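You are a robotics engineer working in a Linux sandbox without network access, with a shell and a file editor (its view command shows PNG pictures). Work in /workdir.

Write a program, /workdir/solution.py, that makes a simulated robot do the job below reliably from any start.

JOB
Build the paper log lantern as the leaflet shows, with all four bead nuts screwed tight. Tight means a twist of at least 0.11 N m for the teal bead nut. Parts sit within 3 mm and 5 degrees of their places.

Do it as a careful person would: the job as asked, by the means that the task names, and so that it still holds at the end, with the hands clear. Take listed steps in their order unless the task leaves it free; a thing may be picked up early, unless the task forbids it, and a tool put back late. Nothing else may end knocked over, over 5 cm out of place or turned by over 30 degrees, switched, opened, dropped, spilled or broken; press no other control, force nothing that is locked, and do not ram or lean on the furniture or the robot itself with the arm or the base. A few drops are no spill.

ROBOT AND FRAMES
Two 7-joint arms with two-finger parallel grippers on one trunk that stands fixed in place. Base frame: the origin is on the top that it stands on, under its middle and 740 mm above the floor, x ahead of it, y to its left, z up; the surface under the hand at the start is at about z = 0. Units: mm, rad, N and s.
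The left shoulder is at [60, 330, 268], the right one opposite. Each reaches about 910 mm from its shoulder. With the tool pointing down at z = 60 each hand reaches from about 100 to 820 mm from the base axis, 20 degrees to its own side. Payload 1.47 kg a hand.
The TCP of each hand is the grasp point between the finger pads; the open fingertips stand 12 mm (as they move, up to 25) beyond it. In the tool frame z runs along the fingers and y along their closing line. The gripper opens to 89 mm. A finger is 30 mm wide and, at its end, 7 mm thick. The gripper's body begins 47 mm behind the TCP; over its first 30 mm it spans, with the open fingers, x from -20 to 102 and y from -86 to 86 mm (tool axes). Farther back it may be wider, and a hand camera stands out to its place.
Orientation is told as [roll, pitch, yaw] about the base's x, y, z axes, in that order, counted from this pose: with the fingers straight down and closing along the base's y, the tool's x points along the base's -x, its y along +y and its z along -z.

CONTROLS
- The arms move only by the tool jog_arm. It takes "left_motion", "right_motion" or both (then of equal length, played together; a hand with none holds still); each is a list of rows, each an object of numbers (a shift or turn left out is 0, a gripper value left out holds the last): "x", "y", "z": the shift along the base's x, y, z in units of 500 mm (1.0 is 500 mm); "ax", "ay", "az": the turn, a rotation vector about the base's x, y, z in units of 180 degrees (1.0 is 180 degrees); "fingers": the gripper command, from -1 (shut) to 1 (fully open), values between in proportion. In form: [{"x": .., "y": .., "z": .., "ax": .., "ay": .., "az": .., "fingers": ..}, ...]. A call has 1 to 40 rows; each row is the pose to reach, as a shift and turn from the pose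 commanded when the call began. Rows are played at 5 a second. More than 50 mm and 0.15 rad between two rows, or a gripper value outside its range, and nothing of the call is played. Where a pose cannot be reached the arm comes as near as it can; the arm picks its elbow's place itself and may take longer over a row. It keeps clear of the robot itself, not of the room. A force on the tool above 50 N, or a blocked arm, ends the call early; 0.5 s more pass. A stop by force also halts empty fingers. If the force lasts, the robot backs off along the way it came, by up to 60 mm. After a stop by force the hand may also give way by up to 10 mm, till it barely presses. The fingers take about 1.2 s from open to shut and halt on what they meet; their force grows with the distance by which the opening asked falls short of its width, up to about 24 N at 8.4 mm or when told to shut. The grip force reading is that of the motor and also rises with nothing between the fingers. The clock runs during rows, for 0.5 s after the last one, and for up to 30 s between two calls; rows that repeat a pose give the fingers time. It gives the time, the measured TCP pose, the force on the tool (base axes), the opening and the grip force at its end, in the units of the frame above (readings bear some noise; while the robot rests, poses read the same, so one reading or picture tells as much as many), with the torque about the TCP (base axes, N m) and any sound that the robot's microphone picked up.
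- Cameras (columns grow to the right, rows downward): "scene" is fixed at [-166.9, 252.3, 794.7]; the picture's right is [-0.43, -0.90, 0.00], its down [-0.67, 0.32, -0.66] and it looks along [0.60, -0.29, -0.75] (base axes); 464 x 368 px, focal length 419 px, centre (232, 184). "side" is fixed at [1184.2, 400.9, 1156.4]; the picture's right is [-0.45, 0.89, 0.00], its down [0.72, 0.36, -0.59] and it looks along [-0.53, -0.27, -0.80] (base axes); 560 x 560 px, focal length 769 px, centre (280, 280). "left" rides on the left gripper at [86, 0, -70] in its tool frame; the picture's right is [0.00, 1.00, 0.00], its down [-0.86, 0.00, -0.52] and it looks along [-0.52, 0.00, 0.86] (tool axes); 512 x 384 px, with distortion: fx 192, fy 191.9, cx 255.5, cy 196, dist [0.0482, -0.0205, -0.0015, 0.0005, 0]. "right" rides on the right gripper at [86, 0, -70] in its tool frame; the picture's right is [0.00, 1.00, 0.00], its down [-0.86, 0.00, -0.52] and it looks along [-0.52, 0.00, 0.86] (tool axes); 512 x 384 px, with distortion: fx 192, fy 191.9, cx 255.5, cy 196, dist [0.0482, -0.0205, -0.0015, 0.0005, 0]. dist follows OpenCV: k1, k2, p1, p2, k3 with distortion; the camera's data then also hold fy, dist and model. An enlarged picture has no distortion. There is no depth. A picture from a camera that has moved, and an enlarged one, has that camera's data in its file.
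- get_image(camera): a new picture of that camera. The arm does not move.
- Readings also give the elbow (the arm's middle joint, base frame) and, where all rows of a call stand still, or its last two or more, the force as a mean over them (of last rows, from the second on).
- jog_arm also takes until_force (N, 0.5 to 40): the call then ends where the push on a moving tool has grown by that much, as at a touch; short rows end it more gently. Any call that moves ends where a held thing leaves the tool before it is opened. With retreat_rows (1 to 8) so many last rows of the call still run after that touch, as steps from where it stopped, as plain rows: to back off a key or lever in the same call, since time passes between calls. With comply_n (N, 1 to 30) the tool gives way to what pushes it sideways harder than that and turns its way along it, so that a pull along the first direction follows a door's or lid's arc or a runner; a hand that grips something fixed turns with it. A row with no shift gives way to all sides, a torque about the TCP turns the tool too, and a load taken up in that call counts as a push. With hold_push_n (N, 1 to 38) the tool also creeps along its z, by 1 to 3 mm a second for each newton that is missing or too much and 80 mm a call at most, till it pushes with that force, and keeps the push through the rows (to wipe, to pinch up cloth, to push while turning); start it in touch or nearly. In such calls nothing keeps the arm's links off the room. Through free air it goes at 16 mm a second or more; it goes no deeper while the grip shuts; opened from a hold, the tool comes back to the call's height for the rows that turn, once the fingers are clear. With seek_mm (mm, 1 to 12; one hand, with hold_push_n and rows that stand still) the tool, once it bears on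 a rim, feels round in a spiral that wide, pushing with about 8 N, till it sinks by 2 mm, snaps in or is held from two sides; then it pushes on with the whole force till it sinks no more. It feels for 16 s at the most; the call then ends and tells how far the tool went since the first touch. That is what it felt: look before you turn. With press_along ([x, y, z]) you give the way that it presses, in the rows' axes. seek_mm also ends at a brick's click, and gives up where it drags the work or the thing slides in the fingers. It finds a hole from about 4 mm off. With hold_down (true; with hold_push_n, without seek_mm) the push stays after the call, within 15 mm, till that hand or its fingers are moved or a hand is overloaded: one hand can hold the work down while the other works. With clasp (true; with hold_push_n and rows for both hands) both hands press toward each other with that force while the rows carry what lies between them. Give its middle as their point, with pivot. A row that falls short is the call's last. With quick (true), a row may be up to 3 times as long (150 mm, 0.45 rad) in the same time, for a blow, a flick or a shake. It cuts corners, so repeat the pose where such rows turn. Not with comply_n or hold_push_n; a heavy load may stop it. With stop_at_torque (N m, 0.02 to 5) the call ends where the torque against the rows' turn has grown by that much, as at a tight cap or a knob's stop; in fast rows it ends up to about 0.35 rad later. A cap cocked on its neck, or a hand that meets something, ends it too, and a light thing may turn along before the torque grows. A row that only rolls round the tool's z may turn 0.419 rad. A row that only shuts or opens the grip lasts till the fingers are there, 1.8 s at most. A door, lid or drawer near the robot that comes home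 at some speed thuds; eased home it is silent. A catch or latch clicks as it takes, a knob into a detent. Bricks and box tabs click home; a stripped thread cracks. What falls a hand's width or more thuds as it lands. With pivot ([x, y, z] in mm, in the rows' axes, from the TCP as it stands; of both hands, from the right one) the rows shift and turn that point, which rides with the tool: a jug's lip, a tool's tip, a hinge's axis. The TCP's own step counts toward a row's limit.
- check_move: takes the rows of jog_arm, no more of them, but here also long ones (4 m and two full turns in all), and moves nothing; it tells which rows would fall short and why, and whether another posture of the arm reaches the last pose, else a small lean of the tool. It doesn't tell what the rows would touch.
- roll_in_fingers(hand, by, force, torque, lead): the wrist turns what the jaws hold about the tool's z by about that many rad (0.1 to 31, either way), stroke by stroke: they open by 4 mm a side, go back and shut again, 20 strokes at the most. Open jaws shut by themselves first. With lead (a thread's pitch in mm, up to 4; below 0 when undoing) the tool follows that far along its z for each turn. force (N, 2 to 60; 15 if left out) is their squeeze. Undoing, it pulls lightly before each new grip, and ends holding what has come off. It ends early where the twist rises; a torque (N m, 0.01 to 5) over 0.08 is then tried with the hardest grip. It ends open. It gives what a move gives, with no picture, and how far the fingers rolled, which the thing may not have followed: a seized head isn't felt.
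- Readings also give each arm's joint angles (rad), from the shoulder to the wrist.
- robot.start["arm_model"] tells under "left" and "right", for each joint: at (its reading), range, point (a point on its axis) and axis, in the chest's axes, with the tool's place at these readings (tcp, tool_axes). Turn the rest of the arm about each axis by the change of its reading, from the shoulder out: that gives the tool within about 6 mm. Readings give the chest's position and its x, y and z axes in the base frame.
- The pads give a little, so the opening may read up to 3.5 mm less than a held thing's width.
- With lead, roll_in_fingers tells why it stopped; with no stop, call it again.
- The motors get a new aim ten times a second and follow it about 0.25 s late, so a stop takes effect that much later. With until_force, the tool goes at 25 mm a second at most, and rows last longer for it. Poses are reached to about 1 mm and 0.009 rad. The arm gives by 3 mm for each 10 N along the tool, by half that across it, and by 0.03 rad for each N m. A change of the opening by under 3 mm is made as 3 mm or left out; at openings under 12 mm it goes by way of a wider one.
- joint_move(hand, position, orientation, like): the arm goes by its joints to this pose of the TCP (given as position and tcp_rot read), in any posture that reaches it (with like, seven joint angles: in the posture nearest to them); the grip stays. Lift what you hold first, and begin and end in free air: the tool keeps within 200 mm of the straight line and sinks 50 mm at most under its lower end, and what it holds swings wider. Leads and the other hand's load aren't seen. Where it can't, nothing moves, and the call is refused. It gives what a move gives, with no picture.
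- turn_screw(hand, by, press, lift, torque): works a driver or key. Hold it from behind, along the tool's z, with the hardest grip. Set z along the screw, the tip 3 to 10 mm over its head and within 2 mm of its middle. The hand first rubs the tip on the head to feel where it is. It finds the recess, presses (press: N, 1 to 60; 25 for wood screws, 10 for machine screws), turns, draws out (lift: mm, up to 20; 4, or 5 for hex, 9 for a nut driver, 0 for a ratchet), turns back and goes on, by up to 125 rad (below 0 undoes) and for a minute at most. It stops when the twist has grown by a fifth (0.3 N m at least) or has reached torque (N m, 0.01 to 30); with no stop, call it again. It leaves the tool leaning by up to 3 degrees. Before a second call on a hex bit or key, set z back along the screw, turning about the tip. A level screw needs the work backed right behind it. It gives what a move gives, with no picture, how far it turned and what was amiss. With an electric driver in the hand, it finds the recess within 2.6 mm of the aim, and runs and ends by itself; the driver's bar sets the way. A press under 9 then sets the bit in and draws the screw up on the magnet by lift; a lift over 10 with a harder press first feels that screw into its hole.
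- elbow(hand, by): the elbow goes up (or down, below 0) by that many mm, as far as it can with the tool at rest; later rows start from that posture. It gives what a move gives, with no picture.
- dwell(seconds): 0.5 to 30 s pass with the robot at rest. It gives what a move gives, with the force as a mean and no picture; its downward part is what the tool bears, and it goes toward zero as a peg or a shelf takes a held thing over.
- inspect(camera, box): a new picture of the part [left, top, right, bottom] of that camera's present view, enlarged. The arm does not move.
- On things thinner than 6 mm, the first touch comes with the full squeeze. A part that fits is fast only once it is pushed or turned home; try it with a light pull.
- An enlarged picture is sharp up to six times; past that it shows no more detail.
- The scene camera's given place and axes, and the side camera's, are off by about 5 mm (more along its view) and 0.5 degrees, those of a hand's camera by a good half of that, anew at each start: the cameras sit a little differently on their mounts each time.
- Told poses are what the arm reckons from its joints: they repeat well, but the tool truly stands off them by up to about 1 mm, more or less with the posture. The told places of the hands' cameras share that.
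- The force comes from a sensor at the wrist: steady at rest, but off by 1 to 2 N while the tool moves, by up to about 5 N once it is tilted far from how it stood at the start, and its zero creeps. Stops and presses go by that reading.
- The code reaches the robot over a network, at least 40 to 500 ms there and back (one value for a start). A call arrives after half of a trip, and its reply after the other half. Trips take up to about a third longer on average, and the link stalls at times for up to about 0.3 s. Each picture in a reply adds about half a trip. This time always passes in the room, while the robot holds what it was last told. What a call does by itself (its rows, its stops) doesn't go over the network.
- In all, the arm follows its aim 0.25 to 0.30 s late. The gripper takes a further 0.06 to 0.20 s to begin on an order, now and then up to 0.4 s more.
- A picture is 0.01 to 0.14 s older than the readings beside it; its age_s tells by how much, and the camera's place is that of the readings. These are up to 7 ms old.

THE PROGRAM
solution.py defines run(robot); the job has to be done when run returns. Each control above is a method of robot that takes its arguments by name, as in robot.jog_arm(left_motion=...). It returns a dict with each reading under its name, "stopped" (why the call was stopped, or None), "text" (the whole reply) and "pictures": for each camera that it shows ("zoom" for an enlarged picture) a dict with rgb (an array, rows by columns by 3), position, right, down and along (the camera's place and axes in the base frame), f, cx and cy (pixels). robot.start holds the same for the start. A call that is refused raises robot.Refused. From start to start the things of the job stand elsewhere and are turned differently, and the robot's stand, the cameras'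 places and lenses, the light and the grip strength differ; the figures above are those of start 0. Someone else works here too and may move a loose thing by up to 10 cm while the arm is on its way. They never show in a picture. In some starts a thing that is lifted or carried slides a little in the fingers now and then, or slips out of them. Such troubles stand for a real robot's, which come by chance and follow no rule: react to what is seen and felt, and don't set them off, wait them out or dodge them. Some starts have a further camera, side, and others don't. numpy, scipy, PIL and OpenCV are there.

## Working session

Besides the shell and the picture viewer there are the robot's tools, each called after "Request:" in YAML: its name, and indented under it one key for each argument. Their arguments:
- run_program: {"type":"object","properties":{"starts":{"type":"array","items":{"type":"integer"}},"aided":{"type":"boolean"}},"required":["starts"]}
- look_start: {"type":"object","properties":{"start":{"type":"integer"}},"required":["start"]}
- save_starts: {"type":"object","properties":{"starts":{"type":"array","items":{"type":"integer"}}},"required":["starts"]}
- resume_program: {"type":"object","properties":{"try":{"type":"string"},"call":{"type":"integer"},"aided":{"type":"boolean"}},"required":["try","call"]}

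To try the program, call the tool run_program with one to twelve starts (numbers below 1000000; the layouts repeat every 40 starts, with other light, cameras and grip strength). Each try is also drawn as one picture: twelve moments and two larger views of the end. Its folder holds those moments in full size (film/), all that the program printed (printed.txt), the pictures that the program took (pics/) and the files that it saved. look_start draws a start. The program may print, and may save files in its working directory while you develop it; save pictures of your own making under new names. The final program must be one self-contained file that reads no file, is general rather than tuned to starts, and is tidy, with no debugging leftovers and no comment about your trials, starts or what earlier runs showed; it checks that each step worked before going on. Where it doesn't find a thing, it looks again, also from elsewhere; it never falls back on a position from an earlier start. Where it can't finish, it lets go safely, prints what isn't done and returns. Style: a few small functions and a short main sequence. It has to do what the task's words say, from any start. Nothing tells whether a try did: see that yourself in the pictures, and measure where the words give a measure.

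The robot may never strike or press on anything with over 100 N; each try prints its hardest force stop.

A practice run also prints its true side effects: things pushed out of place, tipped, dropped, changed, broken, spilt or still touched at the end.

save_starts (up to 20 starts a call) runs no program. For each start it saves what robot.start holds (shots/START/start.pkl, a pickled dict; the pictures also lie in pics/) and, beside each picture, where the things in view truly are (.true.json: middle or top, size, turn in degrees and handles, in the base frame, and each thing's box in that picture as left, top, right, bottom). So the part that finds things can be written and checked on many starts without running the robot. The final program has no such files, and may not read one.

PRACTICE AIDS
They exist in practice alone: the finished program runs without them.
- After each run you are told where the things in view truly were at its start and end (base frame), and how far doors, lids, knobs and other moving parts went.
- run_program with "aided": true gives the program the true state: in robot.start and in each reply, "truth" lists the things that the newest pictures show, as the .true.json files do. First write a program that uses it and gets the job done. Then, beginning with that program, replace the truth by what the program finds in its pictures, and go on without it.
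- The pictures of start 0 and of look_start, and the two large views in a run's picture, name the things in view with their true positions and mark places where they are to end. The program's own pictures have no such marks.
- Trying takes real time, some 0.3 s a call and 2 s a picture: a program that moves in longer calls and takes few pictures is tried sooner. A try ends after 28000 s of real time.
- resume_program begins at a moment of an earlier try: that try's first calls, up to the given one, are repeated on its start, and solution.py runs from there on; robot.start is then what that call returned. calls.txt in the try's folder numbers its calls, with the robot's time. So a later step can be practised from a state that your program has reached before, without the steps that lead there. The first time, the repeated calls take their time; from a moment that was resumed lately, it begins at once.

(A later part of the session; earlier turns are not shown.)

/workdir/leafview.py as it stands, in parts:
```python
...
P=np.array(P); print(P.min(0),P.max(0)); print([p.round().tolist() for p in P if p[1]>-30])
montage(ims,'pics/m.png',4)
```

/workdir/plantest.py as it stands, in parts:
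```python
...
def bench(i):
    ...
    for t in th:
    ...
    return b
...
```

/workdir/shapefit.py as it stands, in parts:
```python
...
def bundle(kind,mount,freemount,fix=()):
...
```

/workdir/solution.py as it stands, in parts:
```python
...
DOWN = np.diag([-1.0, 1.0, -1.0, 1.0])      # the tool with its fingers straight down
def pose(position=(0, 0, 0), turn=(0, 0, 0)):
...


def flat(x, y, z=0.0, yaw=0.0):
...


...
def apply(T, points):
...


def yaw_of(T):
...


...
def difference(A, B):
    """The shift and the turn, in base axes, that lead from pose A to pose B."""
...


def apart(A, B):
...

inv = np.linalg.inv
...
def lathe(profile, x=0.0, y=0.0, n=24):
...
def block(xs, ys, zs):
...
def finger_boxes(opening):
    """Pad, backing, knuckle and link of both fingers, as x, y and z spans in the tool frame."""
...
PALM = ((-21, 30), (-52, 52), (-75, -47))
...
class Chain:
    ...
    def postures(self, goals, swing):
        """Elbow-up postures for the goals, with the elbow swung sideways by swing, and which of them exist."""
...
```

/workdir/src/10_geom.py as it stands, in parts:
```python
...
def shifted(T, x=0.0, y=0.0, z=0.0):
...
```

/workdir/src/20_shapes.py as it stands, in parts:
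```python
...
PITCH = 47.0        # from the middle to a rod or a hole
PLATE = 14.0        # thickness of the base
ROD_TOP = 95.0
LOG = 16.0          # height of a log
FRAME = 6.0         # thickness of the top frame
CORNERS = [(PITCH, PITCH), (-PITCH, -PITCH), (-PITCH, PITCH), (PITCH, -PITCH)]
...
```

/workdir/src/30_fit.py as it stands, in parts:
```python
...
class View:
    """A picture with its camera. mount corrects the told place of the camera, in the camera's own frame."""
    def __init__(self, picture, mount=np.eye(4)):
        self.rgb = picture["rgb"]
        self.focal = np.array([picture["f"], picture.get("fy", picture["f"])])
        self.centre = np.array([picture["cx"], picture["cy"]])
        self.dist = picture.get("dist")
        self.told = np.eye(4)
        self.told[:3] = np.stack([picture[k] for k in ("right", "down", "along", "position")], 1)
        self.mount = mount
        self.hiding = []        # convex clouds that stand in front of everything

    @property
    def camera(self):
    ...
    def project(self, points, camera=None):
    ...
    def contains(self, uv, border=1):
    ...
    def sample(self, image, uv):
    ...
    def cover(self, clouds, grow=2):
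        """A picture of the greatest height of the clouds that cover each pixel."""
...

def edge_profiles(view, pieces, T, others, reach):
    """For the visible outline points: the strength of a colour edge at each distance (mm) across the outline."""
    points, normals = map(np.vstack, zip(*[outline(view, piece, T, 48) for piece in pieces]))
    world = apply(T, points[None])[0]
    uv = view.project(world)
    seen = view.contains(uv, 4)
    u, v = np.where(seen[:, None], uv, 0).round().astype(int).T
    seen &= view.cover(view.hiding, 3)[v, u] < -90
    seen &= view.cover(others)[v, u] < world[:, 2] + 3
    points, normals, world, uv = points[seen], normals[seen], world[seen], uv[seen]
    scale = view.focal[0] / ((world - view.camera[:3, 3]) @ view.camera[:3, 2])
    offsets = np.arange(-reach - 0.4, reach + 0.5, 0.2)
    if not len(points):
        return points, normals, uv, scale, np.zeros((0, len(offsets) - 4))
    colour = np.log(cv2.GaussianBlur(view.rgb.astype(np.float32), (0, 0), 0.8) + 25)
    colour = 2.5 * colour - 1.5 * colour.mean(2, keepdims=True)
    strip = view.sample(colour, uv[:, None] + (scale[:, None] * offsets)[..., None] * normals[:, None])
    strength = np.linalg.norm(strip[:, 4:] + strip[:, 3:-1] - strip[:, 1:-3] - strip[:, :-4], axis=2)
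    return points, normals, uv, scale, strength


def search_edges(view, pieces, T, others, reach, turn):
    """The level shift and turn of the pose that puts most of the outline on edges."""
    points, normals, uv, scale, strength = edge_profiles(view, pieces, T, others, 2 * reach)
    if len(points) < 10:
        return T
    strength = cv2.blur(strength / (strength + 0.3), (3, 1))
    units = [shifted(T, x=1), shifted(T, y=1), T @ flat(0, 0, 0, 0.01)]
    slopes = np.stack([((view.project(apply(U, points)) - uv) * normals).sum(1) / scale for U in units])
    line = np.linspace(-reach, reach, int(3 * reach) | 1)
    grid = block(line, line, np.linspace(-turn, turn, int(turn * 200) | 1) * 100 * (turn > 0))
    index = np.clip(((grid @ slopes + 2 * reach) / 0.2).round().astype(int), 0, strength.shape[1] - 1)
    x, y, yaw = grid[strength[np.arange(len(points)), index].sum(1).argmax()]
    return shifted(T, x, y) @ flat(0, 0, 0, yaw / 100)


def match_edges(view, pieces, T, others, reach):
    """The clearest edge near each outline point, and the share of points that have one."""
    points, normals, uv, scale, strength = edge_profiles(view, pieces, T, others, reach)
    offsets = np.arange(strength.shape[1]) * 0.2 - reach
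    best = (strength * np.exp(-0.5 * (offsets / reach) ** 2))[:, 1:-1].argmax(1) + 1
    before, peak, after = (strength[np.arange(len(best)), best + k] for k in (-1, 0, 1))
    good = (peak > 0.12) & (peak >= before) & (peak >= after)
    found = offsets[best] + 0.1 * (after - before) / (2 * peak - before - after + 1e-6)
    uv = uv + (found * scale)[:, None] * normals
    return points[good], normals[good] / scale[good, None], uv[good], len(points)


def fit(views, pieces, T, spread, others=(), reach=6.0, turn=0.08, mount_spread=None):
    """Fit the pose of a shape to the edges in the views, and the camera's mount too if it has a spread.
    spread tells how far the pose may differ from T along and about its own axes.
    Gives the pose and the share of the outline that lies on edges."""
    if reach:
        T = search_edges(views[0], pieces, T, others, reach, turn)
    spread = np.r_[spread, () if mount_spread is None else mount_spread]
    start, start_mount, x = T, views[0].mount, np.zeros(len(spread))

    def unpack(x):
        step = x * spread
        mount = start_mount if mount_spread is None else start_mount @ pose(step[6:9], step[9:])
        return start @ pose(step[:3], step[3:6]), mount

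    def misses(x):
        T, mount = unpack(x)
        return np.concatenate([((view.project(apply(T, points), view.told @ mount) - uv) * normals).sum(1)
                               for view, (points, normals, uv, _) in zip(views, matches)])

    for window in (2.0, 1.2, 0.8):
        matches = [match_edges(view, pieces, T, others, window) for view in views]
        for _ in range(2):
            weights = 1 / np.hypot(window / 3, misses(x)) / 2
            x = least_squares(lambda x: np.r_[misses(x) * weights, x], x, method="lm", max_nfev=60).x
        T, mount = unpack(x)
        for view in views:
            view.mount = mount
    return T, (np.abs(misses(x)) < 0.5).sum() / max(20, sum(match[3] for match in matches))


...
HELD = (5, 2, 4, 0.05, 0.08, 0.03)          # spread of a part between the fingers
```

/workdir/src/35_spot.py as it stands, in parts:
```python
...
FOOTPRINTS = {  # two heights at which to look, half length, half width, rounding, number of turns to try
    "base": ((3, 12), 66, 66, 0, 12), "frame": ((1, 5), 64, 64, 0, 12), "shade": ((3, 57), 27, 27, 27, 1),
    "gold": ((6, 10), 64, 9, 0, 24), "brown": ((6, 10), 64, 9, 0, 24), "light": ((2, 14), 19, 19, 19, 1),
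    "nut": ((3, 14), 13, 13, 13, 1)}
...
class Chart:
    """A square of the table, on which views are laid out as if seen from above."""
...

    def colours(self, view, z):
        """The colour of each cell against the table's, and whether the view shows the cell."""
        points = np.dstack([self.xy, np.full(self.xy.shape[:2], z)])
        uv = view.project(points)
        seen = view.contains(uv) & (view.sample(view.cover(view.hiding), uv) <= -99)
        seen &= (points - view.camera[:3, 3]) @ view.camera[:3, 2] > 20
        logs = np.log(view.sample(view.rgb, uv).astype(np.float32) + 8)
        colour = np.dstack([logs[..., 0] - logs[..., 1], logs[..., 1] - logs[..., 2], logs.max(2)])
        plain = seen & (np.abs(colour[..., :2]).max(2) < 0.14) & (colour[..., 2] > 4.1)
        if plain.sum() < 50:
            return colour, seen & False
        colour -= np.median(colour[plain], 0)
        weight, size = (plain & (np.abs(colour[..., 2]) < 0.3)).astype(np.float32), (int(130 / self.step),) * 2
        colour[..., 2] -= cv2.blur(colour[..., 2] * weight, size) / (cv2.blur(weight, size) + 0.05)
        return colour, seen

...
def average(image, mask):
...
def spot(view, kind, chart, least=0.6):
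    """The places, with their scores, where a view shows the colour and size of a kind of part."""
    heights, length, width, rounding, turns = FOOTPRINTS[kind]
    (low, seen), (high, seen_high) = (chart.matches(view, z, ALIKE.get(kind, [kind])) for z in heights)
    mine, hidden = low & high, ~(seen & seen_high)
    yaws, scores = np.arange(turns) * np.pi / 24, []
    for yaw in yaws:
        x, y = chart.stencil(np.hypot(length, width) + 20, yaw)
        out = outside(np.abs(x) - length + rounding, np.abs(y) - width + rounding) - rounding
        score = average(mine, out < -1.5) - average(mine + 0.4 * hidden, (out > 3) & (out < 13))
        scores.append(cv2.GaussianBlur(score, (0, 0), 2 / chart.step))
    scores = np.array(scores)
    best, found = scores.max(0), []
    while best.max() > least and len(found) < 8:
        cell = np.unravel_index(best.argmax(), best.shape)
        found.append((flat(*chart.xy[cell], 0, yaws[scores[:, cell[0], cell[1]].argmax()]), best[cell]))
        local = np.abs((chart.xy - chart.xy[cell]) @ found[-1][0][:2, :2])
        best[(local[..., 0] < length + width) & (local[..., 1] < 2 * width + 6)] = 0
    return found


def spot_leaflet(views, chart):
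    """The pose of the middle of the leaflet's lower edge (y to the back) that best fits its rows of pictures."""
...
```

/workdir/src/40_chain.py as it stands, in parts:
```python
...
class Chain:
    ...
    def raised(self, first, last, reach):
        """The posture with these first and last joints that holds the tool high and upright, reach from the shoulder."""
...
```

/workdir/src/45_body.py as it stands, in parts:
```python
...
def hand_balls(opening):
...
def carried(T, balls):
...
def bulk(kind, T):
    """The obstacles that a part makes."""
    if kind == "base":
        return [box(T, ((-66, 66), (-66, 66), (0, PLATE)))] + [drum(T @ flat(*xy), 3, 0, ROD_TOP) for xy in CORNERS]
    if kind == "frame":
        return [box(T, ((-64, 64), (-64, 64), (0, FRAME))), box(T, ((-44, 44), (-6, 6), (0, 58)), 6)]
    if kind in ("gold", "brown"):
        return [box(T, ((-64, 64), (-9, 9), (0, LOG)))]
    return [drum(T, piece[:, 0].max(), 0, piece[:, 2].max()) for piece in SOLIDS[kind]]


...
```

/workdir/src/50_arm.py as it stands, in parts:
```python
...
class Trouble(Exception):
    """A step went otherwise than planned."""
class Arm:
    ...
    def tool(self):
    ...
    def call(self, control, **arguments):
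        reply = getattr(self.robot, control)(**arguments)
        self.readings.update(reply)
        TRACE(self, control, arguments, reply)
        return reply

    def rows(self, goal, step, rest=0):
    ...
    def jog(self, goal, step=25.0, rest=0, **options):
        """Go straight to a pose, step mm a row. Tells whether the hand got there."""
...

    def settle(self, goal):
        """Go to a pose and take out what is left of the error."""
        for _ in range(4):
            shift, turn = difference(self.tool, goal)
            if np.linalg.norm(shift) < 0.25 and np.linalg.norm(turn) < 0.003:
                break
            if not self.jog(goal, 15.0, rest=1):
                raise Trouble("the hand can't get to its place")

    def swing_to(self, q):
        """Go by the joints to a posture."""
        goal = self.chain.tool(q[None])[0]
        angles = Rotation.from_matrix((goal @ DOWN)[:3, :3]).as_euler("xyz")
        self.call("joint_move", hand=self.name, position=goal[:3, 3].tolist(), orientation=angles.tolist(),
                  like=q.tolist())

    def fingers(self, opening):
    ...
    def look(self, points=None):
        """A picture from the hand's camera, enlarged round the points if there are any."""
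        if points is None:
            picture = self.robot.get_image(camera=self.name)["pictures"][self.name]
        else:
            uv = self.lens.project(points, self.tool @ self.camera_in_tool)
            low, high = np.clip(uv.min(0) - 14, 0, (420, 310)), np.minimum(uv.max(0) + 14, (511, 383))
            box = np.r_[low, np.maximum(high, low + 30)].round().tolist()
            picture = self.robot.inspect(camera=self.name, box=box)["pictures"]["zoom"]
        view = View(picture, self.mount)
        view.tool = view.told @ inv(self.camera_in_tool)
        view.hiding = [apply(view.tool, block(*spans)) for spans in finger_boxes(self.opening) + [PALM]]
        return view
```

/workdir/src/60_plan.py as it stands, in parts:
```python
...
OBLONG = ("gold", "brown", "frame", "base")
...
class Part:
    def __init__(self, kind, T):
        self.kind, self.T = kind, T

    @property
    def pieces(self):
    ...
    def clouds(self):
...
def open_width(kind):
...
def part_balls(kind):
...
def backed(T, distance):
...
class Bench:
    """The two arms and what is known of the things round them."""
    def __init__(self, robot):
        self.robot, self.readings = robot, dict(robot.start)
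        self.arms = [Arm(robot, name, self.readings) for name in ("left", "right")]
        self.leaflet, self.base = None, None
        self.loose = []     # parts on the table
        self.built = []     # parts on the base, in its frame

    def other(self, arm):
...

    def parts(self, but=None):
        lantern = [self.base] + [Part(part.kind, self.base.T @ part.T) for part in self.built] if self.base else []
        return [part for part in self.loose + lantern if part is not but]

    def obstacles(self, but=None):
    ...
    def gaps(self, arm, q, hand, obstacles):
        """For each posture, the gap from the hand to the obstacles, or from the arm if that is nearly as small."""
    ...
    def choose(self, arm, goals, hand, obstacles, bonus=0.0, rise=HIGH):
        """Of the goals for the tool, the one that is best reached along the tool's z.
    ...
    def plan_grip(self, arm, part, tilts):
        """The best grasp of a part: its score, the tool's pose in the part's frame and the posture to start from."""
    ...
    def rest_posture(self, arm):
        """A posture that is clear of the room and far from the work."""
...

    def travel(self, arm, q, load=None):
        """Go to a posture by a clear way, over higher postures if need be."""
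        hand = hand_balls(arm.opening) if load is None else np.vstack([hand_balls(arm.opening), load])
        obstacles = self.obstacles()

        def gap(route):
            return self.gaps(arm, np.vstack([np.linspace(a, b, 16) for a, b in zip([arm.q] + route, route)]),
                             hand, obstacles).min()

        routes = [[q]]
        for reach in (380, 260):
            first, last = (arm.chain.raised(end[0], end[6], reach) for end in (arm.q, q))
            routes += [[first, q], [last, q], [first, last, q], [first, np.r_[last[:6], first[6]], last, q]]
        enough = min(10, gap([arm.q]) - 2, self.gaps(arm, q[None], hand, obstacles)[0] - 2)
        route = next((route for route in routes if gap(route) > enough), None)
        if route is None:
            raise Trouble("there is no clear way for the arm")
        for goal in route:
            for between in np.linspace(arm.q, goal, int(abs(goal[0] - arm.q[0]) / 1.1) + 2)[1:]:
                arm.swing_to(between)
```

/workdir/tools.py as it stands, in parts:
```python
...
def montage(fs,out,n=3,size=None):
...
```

```bash
cd /workdir && cat > src/70_look.py <<'EOF'


# ---------------------------------------------------------------- looking

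COUNTS = {"base": 1, "frame": 1, "shade": 1, "gold": 4, "brown": 4, "light": 1, "nut": 4}
BALL = 1.1 * lathe([(0, -1), (0.7, -0.7), (1, 0), (0.7, 0.7), (0, 1)], n=8)


def wide_view(bench, camera, picture=None):
    """A whole picture, with what the robot and the leaflet hide in it marked."""
    view = View(picture or bench.robot.get_image(camera=camera)["pictures"][camera])
    balls = [MAST_BALLS]
    for arm in bench.arms:
        if arm.name == camera:
            view.mount, view.hiding = arm.mount, arm.in_own_view()
        balls.append(arm.balls[:len(arm.column) + 14] if arm.name == camera else arm.balls)
    view.hiding += [ball[:3] + BALL * ball[3] for ball in np.vstack(balls)
                    if (ball[:3] - view.camera[:3, 3]) @ view.camera[:3, 2] > 1.3 * ball[3]]
    return view


def covers(part, T, margin):
    """Whether a place lies on a part's footprint."""
    return (np.abs((inv(part.T) @ T)[:2, 3]) < np.array(FOOTPRINTS[part.kind][1:3]) + margin).all()


def note(bench, view, chart, weight):
    """Bring the loose parts up to date with a view. Sightings raise the trust in a part, misses lower it."""
    view.hiding.append(apply(bench.leaflet, np.vstack([block((-228, 228), (-14, 200), [0]),
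                                                       block((-228, 228), (125, 160), [285])])))
    if bench.base:
        view.hiding.append(np.vstack([cloud for part in bench.lantern() for cloud in part.clouds]))
    for kind in COUNTS:
        unseen = [part for part in bench.loose if part.kind == kind]
        for T, score in spot(view, kind, chart):
            x, y = (inv(bench.leaflet) @ T)[:2, 3]
            plates = [part for part in bench.loose if part.kind in ("base", "frame") and part.kind != kind]
            if abs(x) > 600 or not -640 < y < 120 or any(covers(part, T, 8) for part in plates if part.trust > 0.2):
                continue
            part = min(unseen, key=lambda part: apart(part.T, T), default=None)
            if part and apart(part.T, T) < 26:
                unseen.remove(part)
            else:
                part = Part(kind, T)
                bench.loose.append(part)
            if weight * score > part.sharpness or apart(part.T, T) > 8 / weight ** 2:
                part.T, part.sharpness = T, weight * score
            part.trust = min(1.0, part.trust + weight * (score - 0.45) * 2)
        for part in unseen:
            cloud = part.clouds[0][::3]
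            uv = view.project(cloud)
            others = [cloud for other in bench.loose if other is not part and other.trust > 0.2 for cloud in other.clouds]
            if chart.holds(cloud) and view.contains(uv, 6).all() and \
                    view.sample(view.cover(view.hiding + others), uv[None]).max() < cloud[:, 2].max() + 5:
                part.trust -= weight * 1.2
    bench.loose = [part for part in bench.loose if part.trust > 0]


def missing(bench):
    """The kinds of which fewer parts are known than there must be."""
    return [kind for kind, count in COUNTS.items()
            if sum(part.kind == kind for part in bench.lantern() + bench.trusted()) < count]


def outlooks(bench):
    """Arms and postures from which a hand's camera sees much of the table."""
    for x, y, spin in ((-150, -280, 2.4), (150, -280, 0), (350, -150, -2.4), (-350, -150, 0),
                       (300, -450, 1.2), (-300, -450, -1.2)):
        for arm in bench.arms:
            towards = apply(bench.leaflet, np.array([[x, y, 0]]))[0] - arm.chain.shoulder
            heading = np.arctan2(towards[1], towards[0])
            yield arm, arm.chain.raised(heading, spin, np.clip(np.hypot(*towards[:2]), 280, 520))


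def survey(bench):
    """Look over the table, from more and more places, till every part is known."""
    chart = Chart(apply(bench.leaflet, np.array([[0, -260, 0]]))[0], 600, 4)
    for arm in bench.arms:
        bench.rest(arm)
    for camera in bench.cameras:
        note(bench, wide_view(bench, camera), chart, 0.5)
    for arm, q in outlooks(bench):
        if not missing(bench):
            return
        try:
            bench.travel(arm, q)
        except Trouble:
            continue
        note(bench, wide_view(bench, arm.name), chart, 0.7)


def glance(bench, arm, part):
    """Look at the table round a part. Gives the part as it lies now, even if it was moved."""
    old = part.T
    note(bench, wide_view(bench, arm.name), Chart(old[:2, 3], 210, 3), 1.0)
    near = [other for other in bench.trusted() if other.kind == part.kind and apart(other.T, old) < 150]
    if not near:
        raise Trouble(f"the {NAMES[part.kind]} is gone from its place")
    return min(near, key=lambda other: apart(other.T, old))


def measure(bench, arm, part, held=None, least=0.4):
    """Fit the place of a part that lies on the table, or of the base, in an enlarged picture."""
    view = arm.look(np.vstack(part.clouds))
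    view.hiding += Part(held.kind, arm.tool @ held.T).clouds if held else []
    others = [cloud for other in bench.parts(part) if apart(other.T, part.T) < 250 for cloud in other.clouds]
    round_part = part.kind not in OBLONG
    T, share = fit([view], part.pieces, part.T, ROUND if round_part else LYING, others, 7.0, 0 if round_part else 0.09)
    SHOW("measure", view, part, T, share, others)
    if share < least:
        raise Trouble(f"the {NAMES[part.kind]} is not as it was seen")
    part.T, part.sharpness = flat(T[0, 3], T[1, 3], 0, yaw_of(T)), 2.0


def measure_held(arm, held):
    """Fit the place of a held part in the tool's frame."""
    part = Part(held.kind, arm.tool @ held.T)
    view = arm.look(np.vstack(part.clouds))
    T, share = fit([view], part.pieces, part.T, HELD[held.kind], (), 4.0, 0)
    SHOW("held", view, part, T, share, ())
    if share < 0.35:
        raise Trouble(f"the {NAMES[held.kind]} is not in the fingers as it was gripped")
    held.T = inv(view.tool) @ T


def calibrate(bench, arm):
    """Find how the hand's camera sits, from pictures of a large part taken at several turns of the wrist."""
    for part in [bench.base] + [part for part in bench.trusted() if part.kind == "frame"]:
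        goals = np.array([part.T @ flat(0, 0, 165, yaw) @ DOWN for yaw in np.arange(24) * np.pi / 12])
        q, found = arm.chain.postures(goals, 0.0)
        bench.rest(bench.other(arm))
        q = q[found & (bench.gaps(arm, q, hand_balls(88), bench.obstacles()) > 12) & (np.abs(q[:, 6]) < 2.7)]
        if len(q) > 8 and np.ptp(q[:, 6]) > 2.8:
            break
    else:
        return
    views, q = [], q[q[:, 6].argsort()]
    for posture in q[np.linspace(0, len(q) - 1, 3).astype(int)]:
        bench.travel(arm, posture)
        views.append(arm.look(np.vstack(part.clouds) + (0, 0, 0)))
    start = search_edges(views[1], part.pieces, part.T, (), 12.0, 0.1)
    singles = [fit([view], part.pieces, start, LYING, (), 9.0)[0] for view in views]
    T, share = bundle(views, part.pieces, singles)
    print("calibration", arm.name, part.kind, share, views[0].mount[:3, 3].round(2), np.degrees(Rotation.from_matrix(views[0].mount[:3, :3]).as_rotvec()).round(2))
    if share > 0.5:
        arm.mount, part.T = views[0].mount, flat(T[0, 3], T[1, 3], 0, yaw_of(T))
EOF
python - <<'EOF'
s=open('/workdir/src/30_fit.py').read()
a=s.index('def fit(views')
s=s[:a]+'''def fit(views, pieces, starts, spread, mount_spread=()):
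    """Fit the pose of a shape to the edges in the views, and the camera's mount too if it has a spread.
    starts tells where each view shows the shape; spread, how far it may be from there along and about its axes.
    Gives the pose and the share of the outline that lies on edges."""
    spread, first, first_mount = np.r_[spread, mount_spread], starts[0], views[0].mount
    x = np.zeros(len(spread))

    def unpack(x):
        step = np.r_[x * spread, np.zeros(6)]
        return first @ pose(step[:3], step[3:6]), first_mount @ pose(step[6:9], step[9:12])

    def misses(x):
        T, mount = unpack(x)
        return np.concatenate([((view.project(apply(T, points), view.told @ mount) - uv) * normals).sum(1)
                               for view, (points, normals, uv, _) in zip(views, matches)])

    for window in (2.0, 1.2, 0.8):
        matches = [match_edges(view, pieces, start, window) for view, start in zip(views, starts)]
        for _ in range(3):
            weights = 1 / np.hypot(window / 3, misses(x)) / 2
            x = least_squares(lambda x: np.r_[misses(x) * weights, x], x, method="lm", max_nfev=60).x
        T, mount = unpack(x)
        starts = [T] * len(views)
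        for view in views:
            view.mount = mount
    return T, (np.abs(misses(x)) < 0.5).sum() / max(20, sum(match[3] for match in matches))


LYING = (5, 5, 0.01, 1e-4, 1e-4, 0.1)       # spread of a part that lies flat on something
ROUND = (5, 5, 0.01, 1e-4, 1e-4, 1e-4)
MOUNT = (3, 3, 3, 0.008, 0.008, 0.008)
'''
s=s.replace("def edge_profiles(view, pieces, T, others, reach)","def edge_profiles(view, pieces, T, reach)").replace("view.cover(others)[v, u]","view.cover(view.others)[v, u]")
s=s.replace("def search_edges(view, pieces, T, others, reach, turn)","def search_edges(view, pieces, T, reach, turn)").replace("edge_profiles(view, pieces, T, others, 2 * reach)","edge_profiles(view, pieces, T, 2 * reach)")
s=s.replace("def match_edges(view, pieces, T, others, reach)","def match_edges(view, pieces, T, reach)").replace("edge_profiles(view, pieces, T, others, reach)","edge_profiles(view, pieces, T, reach)")
s=s.replace('''        self.hiding = []        # convex clouds that stand in front of everything
''','''        self.hiding = []        # convex clouds that stand in front of everything
        self.others = []        # convex clouds that hide what is lower than they are
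''')
open('/workdir/src/30_fit.py','w').write(s)

s=open('/workdir/src/70_look.py').read()
a=s.index('def measure(bench')
s=s[:a]+'''def close_view(bench, arm, part, held=None):
    view = arm.look(np.vstack(part.clouds))
    view.hiding += Part(held.kind, arm.tool @ held.T).clouds if held else []
    view.others = [cloud for other in bench.parts(part) if apart(other.T, part.T) < 250 for cloud in other.clouds]
    return view


def locate(view, part, reach=7.0):
    """Where a view shows a part that lies flat, and the share of its outline that fits."""
    oblong = part.kind in OBLONG
    start = search_edges(view, part.pieces, part.T, reach, 0.09 * oblong)
    T, share = fit([view], part.pieces, [start], LYING if oblong else ROUND)
    SHOW("locate", view, part, T, share)
    return flat(T[0, 3], T[1, 3], part.T[2, 3], yaw_of(T)), share


def measure(bench, arm, part, held=None):
    """Fit the place of a part on the table, or of the base, in an enlarged picture."""
    T, share = locate(close_view(bench, arm, part, held), part)
    if share < 0.4:
        raise Trouble(f"the {NAMES[part.kind]} is not where it was seen")
    part.T, part.sharpness = T, 2.0


def measure_held(arm, held):
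    """Fit the place of a held part in the tool's frame."""
    part = Part(held.kind, arm.tool @ held.T)
    view = arm.look(np.vstack(part.clouds))
    start = search_edges(view, part.pieces, part.T, 4.0, 0)
    T, share = fit([view], part.pieces, [start], (5, 2, 2, 0.03, 0.06, 0.03 if held.kind in OBLONG else 1e-4))
    SHOW("held", view, part, T, share)
    if share < 0.35:
        raise Trouble(f"the {NAMES[held.kind]} is not in the fingers as it was gripped")
    held.T = inv(view.tool) @ T


def calibrate(bench, arm):
    """Find how the hand's camera sits, from pictures of a large part taken at several turns of the wrist."""
    bench.rest(bench.other(arm))
    for part in [bench.base] + [part for part in bench.trusted() if part.kind == "frame"]:
        goals = np.array([part.T @ flat(0, 0, 165, yaw) @ DOWN for yaw in np.arange(24) * np.pi / 12])
        q, found = arm.chain.postures(goals, 0.0)
        q = q[found & (bench.gaps(arm, q, hand_balls(88), bench.obstacles()) > 12) & (np.abs(q[:, 6]) < 2.7)]
        if len(q) > 8 and np.ptp(q[:, 6]) > 2.8:
            break
    else:
        return
    views, starts = [], []
    for posture in q[q[:, 6].argsort()][np.linspace(0, len(q) - 1, 3).astype(int)]:
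        bench.travel(arm, posture)
        views.append(close_view(bench, arm, part))
        part.T = locate(views[-1], part, 12.0)[0]
        starts.append(part.T)
    T, share = fit(views, part.pieces, starts, LYING, MOUNT)
    print("calibration", arm.name, part.kind, share, views[0].mount[:3, 3].round(2), np.degrees(Rotation.from_matrix(views[0].mount[:3, :3]).as_rotvec()).round(2))
    if share > 0.5:
        arm.mount, part.T = views[0].mount, flat(T[0, 3], T[1, 3], 0, yaw_of(T))
'''
s=s.replace('''BALL = ''','''NAMES = {"base": "base", "frame": "top frame", "shade": "shade", "gold": "gold log", "brown": "brown log",
         "light": "tea light", "nut": "bead nut"}
BALL = ''',1)
open('/workdir/src/70_look.py','w').write(s)

s=open('/workdir/src/50_arm.py').read()
s=s.replace('''        view.hiding = [apply(view.tool, block(*spans)) for spans in finger_boxes(self.opening) + [PALM]]
        return view''','''        view.hiding = self.in_own_view()
        return view

    def in_own_view(self):
        """The parts of the hand that its camera sees."""
        return [apply(self.tool, block(*spans)) for spans in finger_boxes(self.opening) + [PALM]]''')
s=s.replace('''        reply = getattr(self.robot, control)(**arguments)
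''','''        try:
            reply = getattr(self.robot, control)(**arguments)
        except self.robot.Refused as refusal:
            raise Trouble(f"{control} was refused: {refusal}")
''')
s=s.replace('''        self.call("joint_move", hand=self.name, position=goal[:3, 3].tolist(), orientation=angles.tolist(),
                  like=q.tolist())''','''        reply = self.call("joint_move", hand=self.name, position=goal[:3, 3].tolist(), orientation=angles.tolist(),
                          like=q.tolist())
        if reply["stopped"] or np.linalg.norm(difference(self.tool, goal)[0]) > 15:
            raise Trouble(f"the arm was stopped on its way: {reply['stopped']}")''')
open('/workdir/src/50_arm.py','w').write(s)

s=open('/workdir/src/35_spot.py').read()
s=s.replace('''    def colours(self''','''    def holds(self, points):
        return ((points[:, :2] > self.xy[0, 0] + 15) & (points[:, :2] < self.xy[-1, -1] - 15)).all()

    def colours(self''')
open('/workdir/src/35_spot.py','w').write(s)

s=open('/workdir/src/60_plan.py').read()
s=s.replace('''        self.kind, self.T = kind, T
''','''        self.kind, self.T = kind, T
        self.trust, self.sharpness = 0.0, 0.0       # how sure it is that the part is there, and just where
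''')
s=s.replace('''    def parts(self, but=None):
        lantern = [self.base] + [Part(part.kind, self.base.T @ part.T) for part in self.built] if self.base else []
        return [part for part in self.loose + lantern if part is not but]
''','''    def trusted(self):
        return [part for part in self.loose if part.trust > 0.6]

    def lantern(self):
        return [self.base] + [Part(part.kind, self.base.T @ part.T) for part in self.built] if self.base else []

    def parts(self, but=None):
        return [part for part in self.loose + self.lantern() if part is not but]
''')
s=s.replace('''        self.leaflet, self.base = None, None
''','''        self.cameras = list(robot.start["pictures"])
        self.leaflet, self.base = None, None
''')
s=s.replace('''    def travel(self, arm, q, load=None):
        """Go to a posture by a clear way, over higher postures if need be."""
''','''    def rest(self, arm):
        q = self.rest_posture(arm)
        if np.abs(q - arm.q)[:6].max() > 0.1:
            self.travel(arm, q)

    def travel(self, arm, q, load=None):
        """Go to a posture by a clear way, over higher postures if need be."""
''')
open('/workdir/src/60_plan.py','w').write(s)
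EOF
cat > trace.py <<'EOF'


import os
def LOG_(*a):
    with open("trace.txt", "a") as f:
        print(*a, file=f)


def TRACE(arm, control, arguments, reply):
    n = arm.name
    rows = arguments.get(n + "_motion")
    what = f"{len(rows)} rows to {np.round([rows[-1].get(k, 0) * 500 for k in 'xyz'], 1)} f={rows[-1].get('fingers')}" if rows else ""
    opts = {k: v for k, v in arguments.items() if not k.endswith("_motion") and k not in ("hand", "like", "position", "orientation")}
    extra = {k: v for k, v in reply.items() if not k.startswith(("left_", "right_", "chest", "time_s", "stopped", "text", "pict", "truth", "left joints", "right joints"))}
    LOG_(f"  [{reply.get('time_s')}] {n[0]} {control} {what} {opts or ''} -> {reply.get('stopped') or ''} p={reply.get(n + '_position')} r={reply.get(n + '_tcp_rot')} F={reply.get(n + '_contact_force')} M={reply.get(n + '_moment')} w={reply.get(n + '_grip_width')}/{reply.get(n + '_finger_force')} {extra or ''}")


SHOWN = [0]
def SHOW(tag, view, part, T, share):
    SHOWN[0] += 1
    d = inv(part.T) @ T
    LOG_(f"  #{SHOWN[0]} {tag} {part.kind} share={share:.2f} at {T[:3, 3].round(1)} yaw={np.degrees(yaw_of(T)):.1f} moved {d[:3, 3].round(2)} {np.degrees(Rotation.from_matrix(d[:3, :3]).as_rotvec()).round(1)}")
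    im = view.rgb.copy()
    for u in edge_profiles(view, part.pieces, T, 1.)[2]:
        cv2.circle(im, tuple(int(v) for v in u.round()), 1, (255, 0, 255), -1)
    os.makedirs("fits", exist_ok=True)
    cv2.imwrite(f"fits/{SHOWN[0]:03d}_{tag}_{part.kind}.jpg", im[..., ::-1])
EOF
cat > build.sh <<'EOF'
#!/bin/bash
# development build: sources + tracing + an optional experiment that overrides run
cd /workdir; cat src/*.py trace.py $1 > solution.py; python -m py_compile solution.py
EOF
chmod +x build.sh
```

```text
(no output)
```

```bash
cd /workdir && python - <<'EOF'
s=open('src/35_spot.py').read()
s=s.replace('"frame": ((1, 5), 64, 64, 0, 12)','"frame": ((1, 5), 64, 64, 0, 24)')
s=s.replace('''    yaws, scores = np.arange(turns) * np.pi / 24, []
''','''    handle = chart.matches(view, 53, ["gold"])[0] if kind == "frame" else None
    yaws, scores = np.arange(turns) * np.pi / 24, []
''')
s=s.replace('''        scores.append(cv2.Gauss''','''        if kind == "frame":
            score += 0.1 * average(handle, (np.abs(x) < 32) & (np.abs(y) < 6))
        scores.append(cv2.Gauss''')
open('src/35_spot.py','w').write(s)
EOF
cat > src/80_work.py <<'EOF'


# ---------------------------------------------------------------- handling parts

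STEPS = [Part("light", flat(0, 0, PLATE)), Part("shade", flat(0, 0, PLATE))] + \
        [Part(("gold", "brown")[layer % 2], flat(0, 0, PLATE + layer * LOG, layer % 2 * np.pi / 2) @ flat(0, side))
         for layer in range(4) for side in (PITCH, -PITCH)] + \
        [Part("frame", flat(0, 0, PLATE + 4 * LOG))] + \
        [Part("nut", flat(x, y, PLATE + 4 * LOG + FRAME)) for x, y in CORNERS]
SHADE_TOP = PLATE + 60


def grip(arm, kind):
    width = GRIPS[kind][0]
    arm.fingers(width - 4 if kind == "shade" else width - 10)
    check_grip(arm, kind)


def check_grip(arm, kind):
    if not -5 < arm.opening - GRIPS[kind][0] < 2.5:
        raise Trouble(f"the {NAMES[kind]} is not in the fingers")


def pick(bench, arm, part, tilts):
    """Take a part from the table. Gives it with its pose in the tool's frame."""
    bench.rest(bench.other(arm))
    arm.fingers(open_width(part.kind))
    for looks in range(4):
        plan = bench.plan_grip(arm, part, tilts)
        if not plan:
            raise Trouble(f"the {NAMES[part.kind]} is out of reach")
        if looks and np.abs(plan[2] - arm.q).max() < 0.15:
            break
        bench.travel(arm, plan[2])
        part = glance(bench, arm, part)
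    G = plan[1]
    arm.move(backed(part.T @ G, 70))
    measure(bench, arm, part)
    arm.move(backed(part.T @ G, 40))
    arm.move(part.T @ G, 4.0, until_force=5)
    grip(arm, part.kind)
    held = Part(part.kind, inv(arm.tool) @ part.T)
    held.T[1, 3] *= part.kind not in OBLONG or abs(G[2, 1]) > 0.01
    if part.kind not in OBLONG:
        held.T = held.T @ flat(0, 0, 0, yaw_of(G))
    bench.loose.remove(part)
    arm.move(backed(arm.tool, HIGH), 15.0)
    check_grip(arm, part.kind)
    return held


def load_of(held):
    return carried(held.T, part_balls(held.kind))


def release_height(step):
    """Where a part is let go: in its seat, or on its rods where the fingers don't fit beside the shade."""
    return {"gold": SHADE_TOP + 1, "brown": SHADE_TOP + 1, "nut": ROD_TOP - 2}.get(step.kind, step.T[2, 3] + 0.3)


def plan_place(bench, arm, step, held):
    """The best way to bring a held part to its place: score, the part's pose on the base, the posture to start from."""
    turns = 2 if step.kind in OBLONG else 24
    places = np.array([shifted(step.T, z=release_height(step) - step.T[2, 3]) @ flat(0, 0, 0, 2 * np.pi * k / turns)
                       for k in range(turns)])
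    found = bench.choose(arm, bench.base.T @ places @ inv(held.T), hand_balls(GRIPS[step.kind][0] + 8), bench.obstacles(),
                         rise=HIGH - places[0, 2, 3])
    return found and (found[0], places[found[1]], found[2])


def place(bench, arm, step, held):
    plan = plan_place(bench, arm, step, held)
    if not plan:
        raise Trouble("the base is out of reach")
    _, local, q = plan
    bench.travel(arm, q, load_of(held))
    check_grip(arm, held.kind)

    def goal(height):
        return bench.base.T @ shifted(local, z=height - local[2, 3]) @ inv(held.T)

    if step.kind in ("gold", "brown"):
        arm.move(bench.base.T @ shifted(local, *(np.array([0, 0, 125]) - local[:3, 3])) @ inv(held.T))
    measure(bench, arm, bench.base, held)
    measure_held(arm, held)
    entry = {"light": PLATE + 4, "shade": PLATE + 35}.get(step.kind, ROD_TOP)
    arm.move(goal(max(entry, ROD_TOP) + 8))
    arm.settle(goal(entry + 4))
    ok = arm.jog(goal(local[2, 3]), 1.5, until_force=4)
    LOG_("   seat", step.kind, ok, (arm.tool @ held.T)[2, 3] - local[2, 3])
    return local


def let_go(bench, arm, step):
    arm.fingers(GRIPS[step.kind][0] + 8)
    arm.move(shifted(arm.tool, z=195 - arm.tool[2, 3]), 10.0)
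    bench.built.append(step)


def find_room(bench):
    views = [wide_view(bench, camera, picture) for camera, picture in bench.robot.start["pictures"].items()]
    bench.leaflet, score = spot_leaflet(views, Chart((350, 0), 700, 8))
    chart = Chart(apply(bench.leaflet, np.array([[0, -260, 0]]))[0], 600, 4)
    for view in views:
        note(bench, view, chart, 0.5)
    survey(bench)
    bench.base = max((part for part in bench.loose if part.kind == "base"), key=lambda part: part.trust)
    bench.loose = [part for part in bench.loose if part.kind != "base"]
EOF
python - <<'EOF'
s=open('/workdir/src/50_arm.py').read()
s=s.replace('''    def settle(''','''    def move(self, goal, step=25.0, **options):
        if not self.jog(goal, step, **options):
            raise Trouble(f"the hand did not get to its place: {self.readings['stopped']}")

    def settle(''').replace('''            if not self.jog(goal, 15.0, rest=1):
                raise Trouble("the hand can't get to its place")
''','''            self.move(goal, 12.0, rest=1)
''')
open('/workdir/src/50_arm.py','w').write(s)
EOF
cat > exp1.py <<'EOF'
import pickle
def run(robot):
    bench = Bench(robot)
    find_room(bench)
    LOG_([(p.kind, p.T[:2, 3].round().tolist(), round(p.trust, 2)) for p in bench.loose])
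    for arm in bench.arms[::-1]:
        calibrate(bench, arm)
    golds = 0
    for step in STEPS[:12]:
        options = [(plan[0], k, arm, part) for arm in bench.arms for k, part in enumerate(bench.trusted()) if part.kind == step.kind
                   for plan in [bench.rest(bench.other(arm)) if 0 else bench.plan_grip(arm, part, [0])] if plan]
        if not options:
            for arm in bench.arms: bench.rest(arm)
            options = [(plan[0], k, arm, part) for arm in bench.arms for k, part in enumerate(bench.trusted()) if part.kind == step.kind
                   for plan in [bench.plan_grip(arm, part, [0])] if plan]
        if not options:
            print("skip", step.kind); break
        _, _, arm, part = max(options, key=lambda o: o[0] + 3 * (o[2].name == "left"))
        LOG_("STEP", step.kind, arm.name, part.T[:2, 3])
        held = pick(bench, arm, part, [0])
        place(bench, arm, step, held)
        let_go(bench, arm, step)
        view = arm.look(np.vstack(bench.base.clouds))
EOF
./build.sh exp1.py
```

```text
(no output)
```

Request:
run_program:
  starts: [12]

```text
start 12: the program crashed; ended at 125 s after 47 calls; force stops 0; side effects: ln light is still touched; picture: runs/008_start12/film.png
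truly, at the start (base frame, mm): lantern base middle [407.0, 153.0, 48.0], turned -40.0 degrees; battery tea light middle [305.0, -6.0, 18.0], turned 3.0 degrees; red card shade middle [552.0, -160.0, 30.0], turned -89.0 degrees; gold paper log middle [698.0, 161.0, 8.0], turned -58.0 degrees; gold paper log middle [695.0, -206.0, 8.0], turned -132.0 degrees; brown paper log middle [109.0, -46.0, 8.0], turned -74.0 degrees; brown paper log middle [252.0, 111.0, 8.0], turned -96.0 degrees; gold paper log middle [554.0, 104.0, 8.0], turned 118.0 degrees; gold paper log middle [681.0, 23.0, 8.0], turned -169.0 degrees; brown paper log middle [225.0, -126.0, 8.0], turned 41.0 degrees; brown paper log middle [169.0, 69.0, 8.0], turned -82.0 degrees; lantern top frame middle [440.0, -110.0, 30.0], turned 3.0 degrees; teal bead nut middle [559.0, -50.0, 11.0], turned 150.0 degrees; teal bead nut middle [511.0, 0.0, 11.0], turned -27.0 degrees; teal bead nut middle [408.0, -221.0, 11.0], turned 87.0 degrees; teal bead nut middle [329.0, -85.0, 11.0], turned 177.0 degrees
truly, at the end (base frame, mm): lantern base middle [407.0, 153.0, 48.0], turned -40.0 degrees; battery tea light middle [402.0, 151.0, 168.0], turned -22.0 degrees; red card shade middle [552.0, -160.0, 30.0], turned -89.0 degrees; gold paper log middle [698.0, 161.0, 8.0], turned -58.0 degrees; gold paper log middle [695.0, -206.0, 8.0], turned -132.0 degrees; brown paper log middle [109.0, -46.0, 8.0], turned -74.0 degrees; brown paper log middle [252.0, 111.0, 8.0], turned -96.0 degrees; gold paper log middle [554.0, 104.0, 8.0], turned 118.0 degrees; gold paper log middle [681.0, 23.0, 8.0], turned -169.0 degrees; brown paper log middle [225.0, -126.0, 8.0], turned 41.0 degrees; brown paper log middle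 [169.0, 69.0, 8.0], turned -82.0 degrees; lantern top frame middle [440.0, -110.0, 30.0], turned 3.0 degrees; teal bead nut middle [559.0, -50.0, 11.0], turned 150.0 degrees; teal bead nut middle [511.0, 0.0, 11.0], turned -27.0 degrees; teal bead nut middle [408.0, -221.0, 11.0], turned 87.0 degrees; teal bead nut middle [329.0, -85.0, 11.0], turned 177.0 degrees
calibration right base 0.2827346465816918 [ 2.51  0.82 -2.3 ] [ 0.1   0.01 -0.1 ]
calibration left base 0.2662037037037037 [3.67 1.11 0.82] [-0.09  0.2  -0.03]
Traceback (most recent call last):
  File "solution.py", line 1101, in run
    place(bench, arm, step, held)
    ~~~~~^^^^^^^^^^^^^^^^^^^^^^^^
  File "solution.py", line 1029, in place
    measure(bench, arm, bench.base, held)
    ~~~~~~~^^^^^^^^^^^^^^^^^^^^^^^^^^^^^^
  File "solution.py", line 909, in measure
    raise Trouble(f"the {NAMES[part.kind]} is not where it was seen")
<run_path>.Trouble: the base is not where it was seen
```

```bash
cd /workdir && cat > fitsheet.py <<'EOF'
import sys,glob
from tools import *
run=sorted(glob.glob(f'runs/{sys.argv[1]}*'))[-1]
fs=sorted(glob.glob(run+'/fits/*.jpg'))
sel=[f for f in fs if int(f.split('/')[-1][:3]) in eval(sys.argv[2])]
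ims=[]
size=int(sys.argv[4]) if len(sys.argv)>4 else 520
for f in sel:
    im=cv2.imread(f)[...,::-1]; k=size/max(im.shape[:2]); im=cv2.resize(im,None,fx=k,fy=k,interpolation=cv2.INTER_AREA).copy()
    cv2.putText(im,f.split('/')[-1][:-4],(3,14),0,.5,(255,255,0),1); ims.append(im)
montage(ims,'pics/m.png',int(sys.argv[3]) if len(sys.argv)>3 else 3)
EOF
cut -c1-210 runs/008_start12/trace.txt; python fitsheet.py 008 'range(1,9)' 3 600
```

```text
  [12.2] l joint_move   ->  p=[334.5, 443.3, 397.3] r=[-0.012, -0.002, 1.724] F=[0.3, 0.1, 0.2] M=[-0.03, 0.04, 0.0] w=88.8/0.1 
  [14.4] l joint_move   ->  p=[167.4, 605.9, 411.5] r=[-0.012, 0.003, -2.847] F=[0.0, -0.3, -0.6] M=[0.05, 0.0, 0.01] w=88.8/0.0 
  [16.5] l joint_move   ->  p=[-64.9, 602.8, 419.9] r=[0.005, -0.002, -1.138] F=[0.1, 0.1, 0.0] M=[-0.02, 0.01, 0.0] w=88.8/0.2 
  [20.7] r joint_move   ->  p=[439.9, -330.2, 420.0] r=[-0.002, 0.0, 3.139] F=[0.0, 0.2, 0.2] M=[-0.03, 0.0, 0.0] w=88.8/0.1 
  [23.1] r joint_move   ->  p=[280.0, -330.2, 419.9] r=[-0.002, 0.0, -3.142] F=[0.2, -0.2, -0.1] M=[0.04, 0.03, -0.01] w=88.8/0.0 
  [36.0] l joint_move   ->  p=[176.4, 723.6, 441.0] r=[-0.003, 0.004, -0.653] F=[0.2, 0.1, 0.0] M=[-0.02, 0.03, 0.0] w=88.8/0.2 
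  [38.5] l joint_move   ->  p=[495.8, 613.7, 420.7] r=[0.0, 0.0, -0.164] F=[0.2, 0.0, 0.0] M=[0.0, 0.02, 0.0] w=88.8/0.0 
  [42.6] r joint_move   ->  p=[440.4, -331.6, 419.4] r=[-0.001, -0.002, -3.142] F=[0.3, 0.1, 0.1] M=[-0.01, 0.05, 0.0] w=88.8/0.0 
  [46.3] r joint_move   ->  p=[493.0, -42.0, 420.3] r=[0.0, 0.002, 1.329] F=[0.1, 0.0, -0.1] M=[0.02, 0.02, 0.0] w=88.8/0.0 
  [52.6] l joint_move   ->  p=[260.4, 655.7, 420.2] r=[0.003, -0.005, -2.121] F=[0.3, 0.1, -0.1] M=[-0.02, 0.04, 0.0] w=88.8/0.0 
  [59.2] r joint_move   ->  p=[260.4, 3.2, 419.8] r=[0.002, 0.0, -2.108] F=[0.2, 0.0, 0.2] M=[0.01, 0.04, 0.01] w=88.8/0.1 
[('frame', [442.0, -108.0], 1.0), ('shade', [546.0, -156.0], 1.0), ('gold', [546.0, 116.0], 1.0), ('gold', [698.0, 160.0], 1.0), ('gold', [674.0, 20.0], 1.0), ('gold', [690.0, -204.0], 1.0), ('brown', [174.0, 7
  [64.5] l joint_move   ->  p=[-65.6, 602.7, 419.7] r=[0.0, 0.0, -1.143] F=[-0.2, 0.2, -0.2] M=[-0.02, -0.03, 0.02] w=88.8/0.1 
  [68.5] r joint_move   ->  p=[406.3, 163.4, 164.6] r=[0.0, -0.004, 0.26] F=[0.3, 0.3, 0.1] M=[-0.04, 0.05, 0.0] w=88.8/0.1 
  #1 locate base share=0.22 at [409.8 151.3  -0. ] yaw=50.2 moved [ -6.28 -11.7   -0.  ] [0.  0.  5.2]
  [72.9] r joint_move   ->  p=[406.3, 163.2, 165.1] r=[-0.002, -0.004, -2.091] F=[0.1, 0.1, -0.1] M=[0.0, 0.01, -0.01] w=88.8/0.1 
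  #2 locate base share=0.27 at [405.5 154.   -0. ] yaw=49.8 moved [-0.66  5.03 -0.  ] [-0.  -0.  -0.4]
  [78.5] r joint_move   ->  p=[406.3, 163.6, 165.1] r=[-0.002, -0.003, 1.574] F=[0.4, -0.2, 0.0] M=[0.04, 0.07, -0.01] w=88.8/0.1 
  #3 locate base share=0.20 at [410.4 153.9  -0. ] yaw=49.8 moved [ 3.03 -3.78 -0.  ] [-0.  -0.  -0.1]
  [83.9] r joint_move   ->  p=[439.6, -329.7, 419.5] r=[-0.002, -0.002, -3.138] F=[0.5, 0.2, 0.0] M=[-0.02, 0.09, 0.0] w=88.8/0.0 
  [85.7] r joint_move   ->  p=[279.7, -330.3, 419.8] r=[0.0, 0.0, -3.14] F=[0.3, 0.0, -0.1] M=[0.01, 0.04, -0.01] w=88.8/0.2 
  [88.6] l joint_move   ->  p=[197.6, 657.1, 338.6] r=[-0.004, -0.004, -2.831] F=[0.1, 0.1, 0.0] M=[-0.02, 0.01, 0.0] w=88.8/0.0 
  [90.6] l joint_move   ->  p=[421.9, 462.2, 251.6] r=[0.002, -0.007, 1.763] F=[-0.2, 0.5, 0.0] M=[-0.07, -0.04, 0.0] w=88.8/0.0 
  [92.7] l joint_move   ->  p=[409.7, 154.0, 164.8] r=[0.0, 0.0, 0.085] F=[0.0, 0.3, 0.0] M=[-0.04, -0.01, 0.01] w=88.8/0.1 
  #4 locate base share=0.20 at [405.8 148.6   0. ] yaw=50.4 moved [-7.01  0.11  0.  ] [-0.  -0.   0.6]
  [98.7] l joint_move   ->  p=[410.5, 153.5, 165.2] r=[0.002, 0.0, 2.703] F=[0.3, 0.4, 0.1] M=[-0.06, 0.03, -0.01] w=88.8/0.1 
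  #5 locate base share=0.31 at [410.6 156.6  -0. ] yaw=50.1 moved [ 9.24  1.32 -0.  ] [-0.  -0.  -0.3]
  [103.5] l joint_move   ->  p=[410.5, 153.7, 164.9] r=[0.005, -0.002, -0.963] F=[0.4, 0.3, 0.0] M=[-0.04, 0.06, 0.01] w=88.8/0.0 
  #6 locate base share=0.23 at [402.9 151.9   0. ] yaw=50.1 moved [-8.54  2.95  0.  ] [-0.  0.  0.]
STEP light left [302.  -4.]
  [107.0] l jog_arm 2 rows to [0 0 0] f=0.12739571589627952  ->  p=[410.5, 153.7, 164.8] r=[0.005, -0.002, -0.965] F=[0.3, 0.1, -0.1] M=[-0.02, 0.05, 0.01] w=50.0/0.1 
  [109.6] l joint_move   ->  p=[303.0, -3.3, 180.5] r=[-0.002, 0.0, -1.571] F=[0.3, 0.3, 0.3] M=[-0.05, 0.03, 0.01] w=50.0/0.0 
  [113.2] l jog_arm 4 rows to [ -4.   -0.7 -80. ] f=None  ->  p=[297.7, -4.7, 100.6] r=[0.0, 0.0, -1.571] F=[0.2, 0.3, 0.0] M=[-0.05, 0.03, 0.01] w=50.0/0.1 
  #7 locate light share=0.89 at [301.1  -4.4  -0. ] yaw=0.0 moved [ 2.11 -0.43 -0.  ] [0. 0. 0.]
  [114.9] l jog_arm 2 rows to [  3.4   0.3 -30.1] f=None  ->  p=[301.8, -4.5, 70.3] r=[-0.002, 0.0, -1.571] F=[0.9, -0.2, -0.5] M=[0.03, 0.12, 0.01] w=50.0/0.0 
  [117.8] l jog_arm 10 rows to [ -0.7   0.1 -39.8] f=None {'until_force': 5} ->  p=[300.8, -3.8, 30.3] r=[-0.002, 0.0, -1.571] F=[0.4, 0.5, 0.3] M=[-0.08, 0.04, 0.0] w=50.0/0.1 
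  [119.6] l jog_arm 2 rows to [0 0 0] f=-0.3686583990980834  ->  p=[301.0, -4.2, 30.5] r=[-0.002, 0.0, -1.571] F=[0.4, 0.5, 0.4] M=[-0.08, 0.05, 0.01] w=38.0/22.8 
  [122.7] l jog_arm 11 rows to [  0.3  -0.  150. ] f=None  ->  p=[301.3, -3.9, 181.0] r=[-0.002, 0.0, -1.571] F=[-0.1, 0.1, -0.1] M=[-0.02, -0.01, 0.01] w=38.0/22.6 
  [124.9] l joint_move   ->  p=[403.1, 152.5, 180.7] r=[0.002, 0.0, -1.998] F=[0.1, 0.5, -0.6] M=[-0.07, 0.01, 0.01] w=38.0/21.8 
  #8 locate base share=0.29 at [404.2 156.4  -0. ] yaw=50.2 moved [ 4.28  1.89 -0.  ] [-0.   0.   0.1]
```

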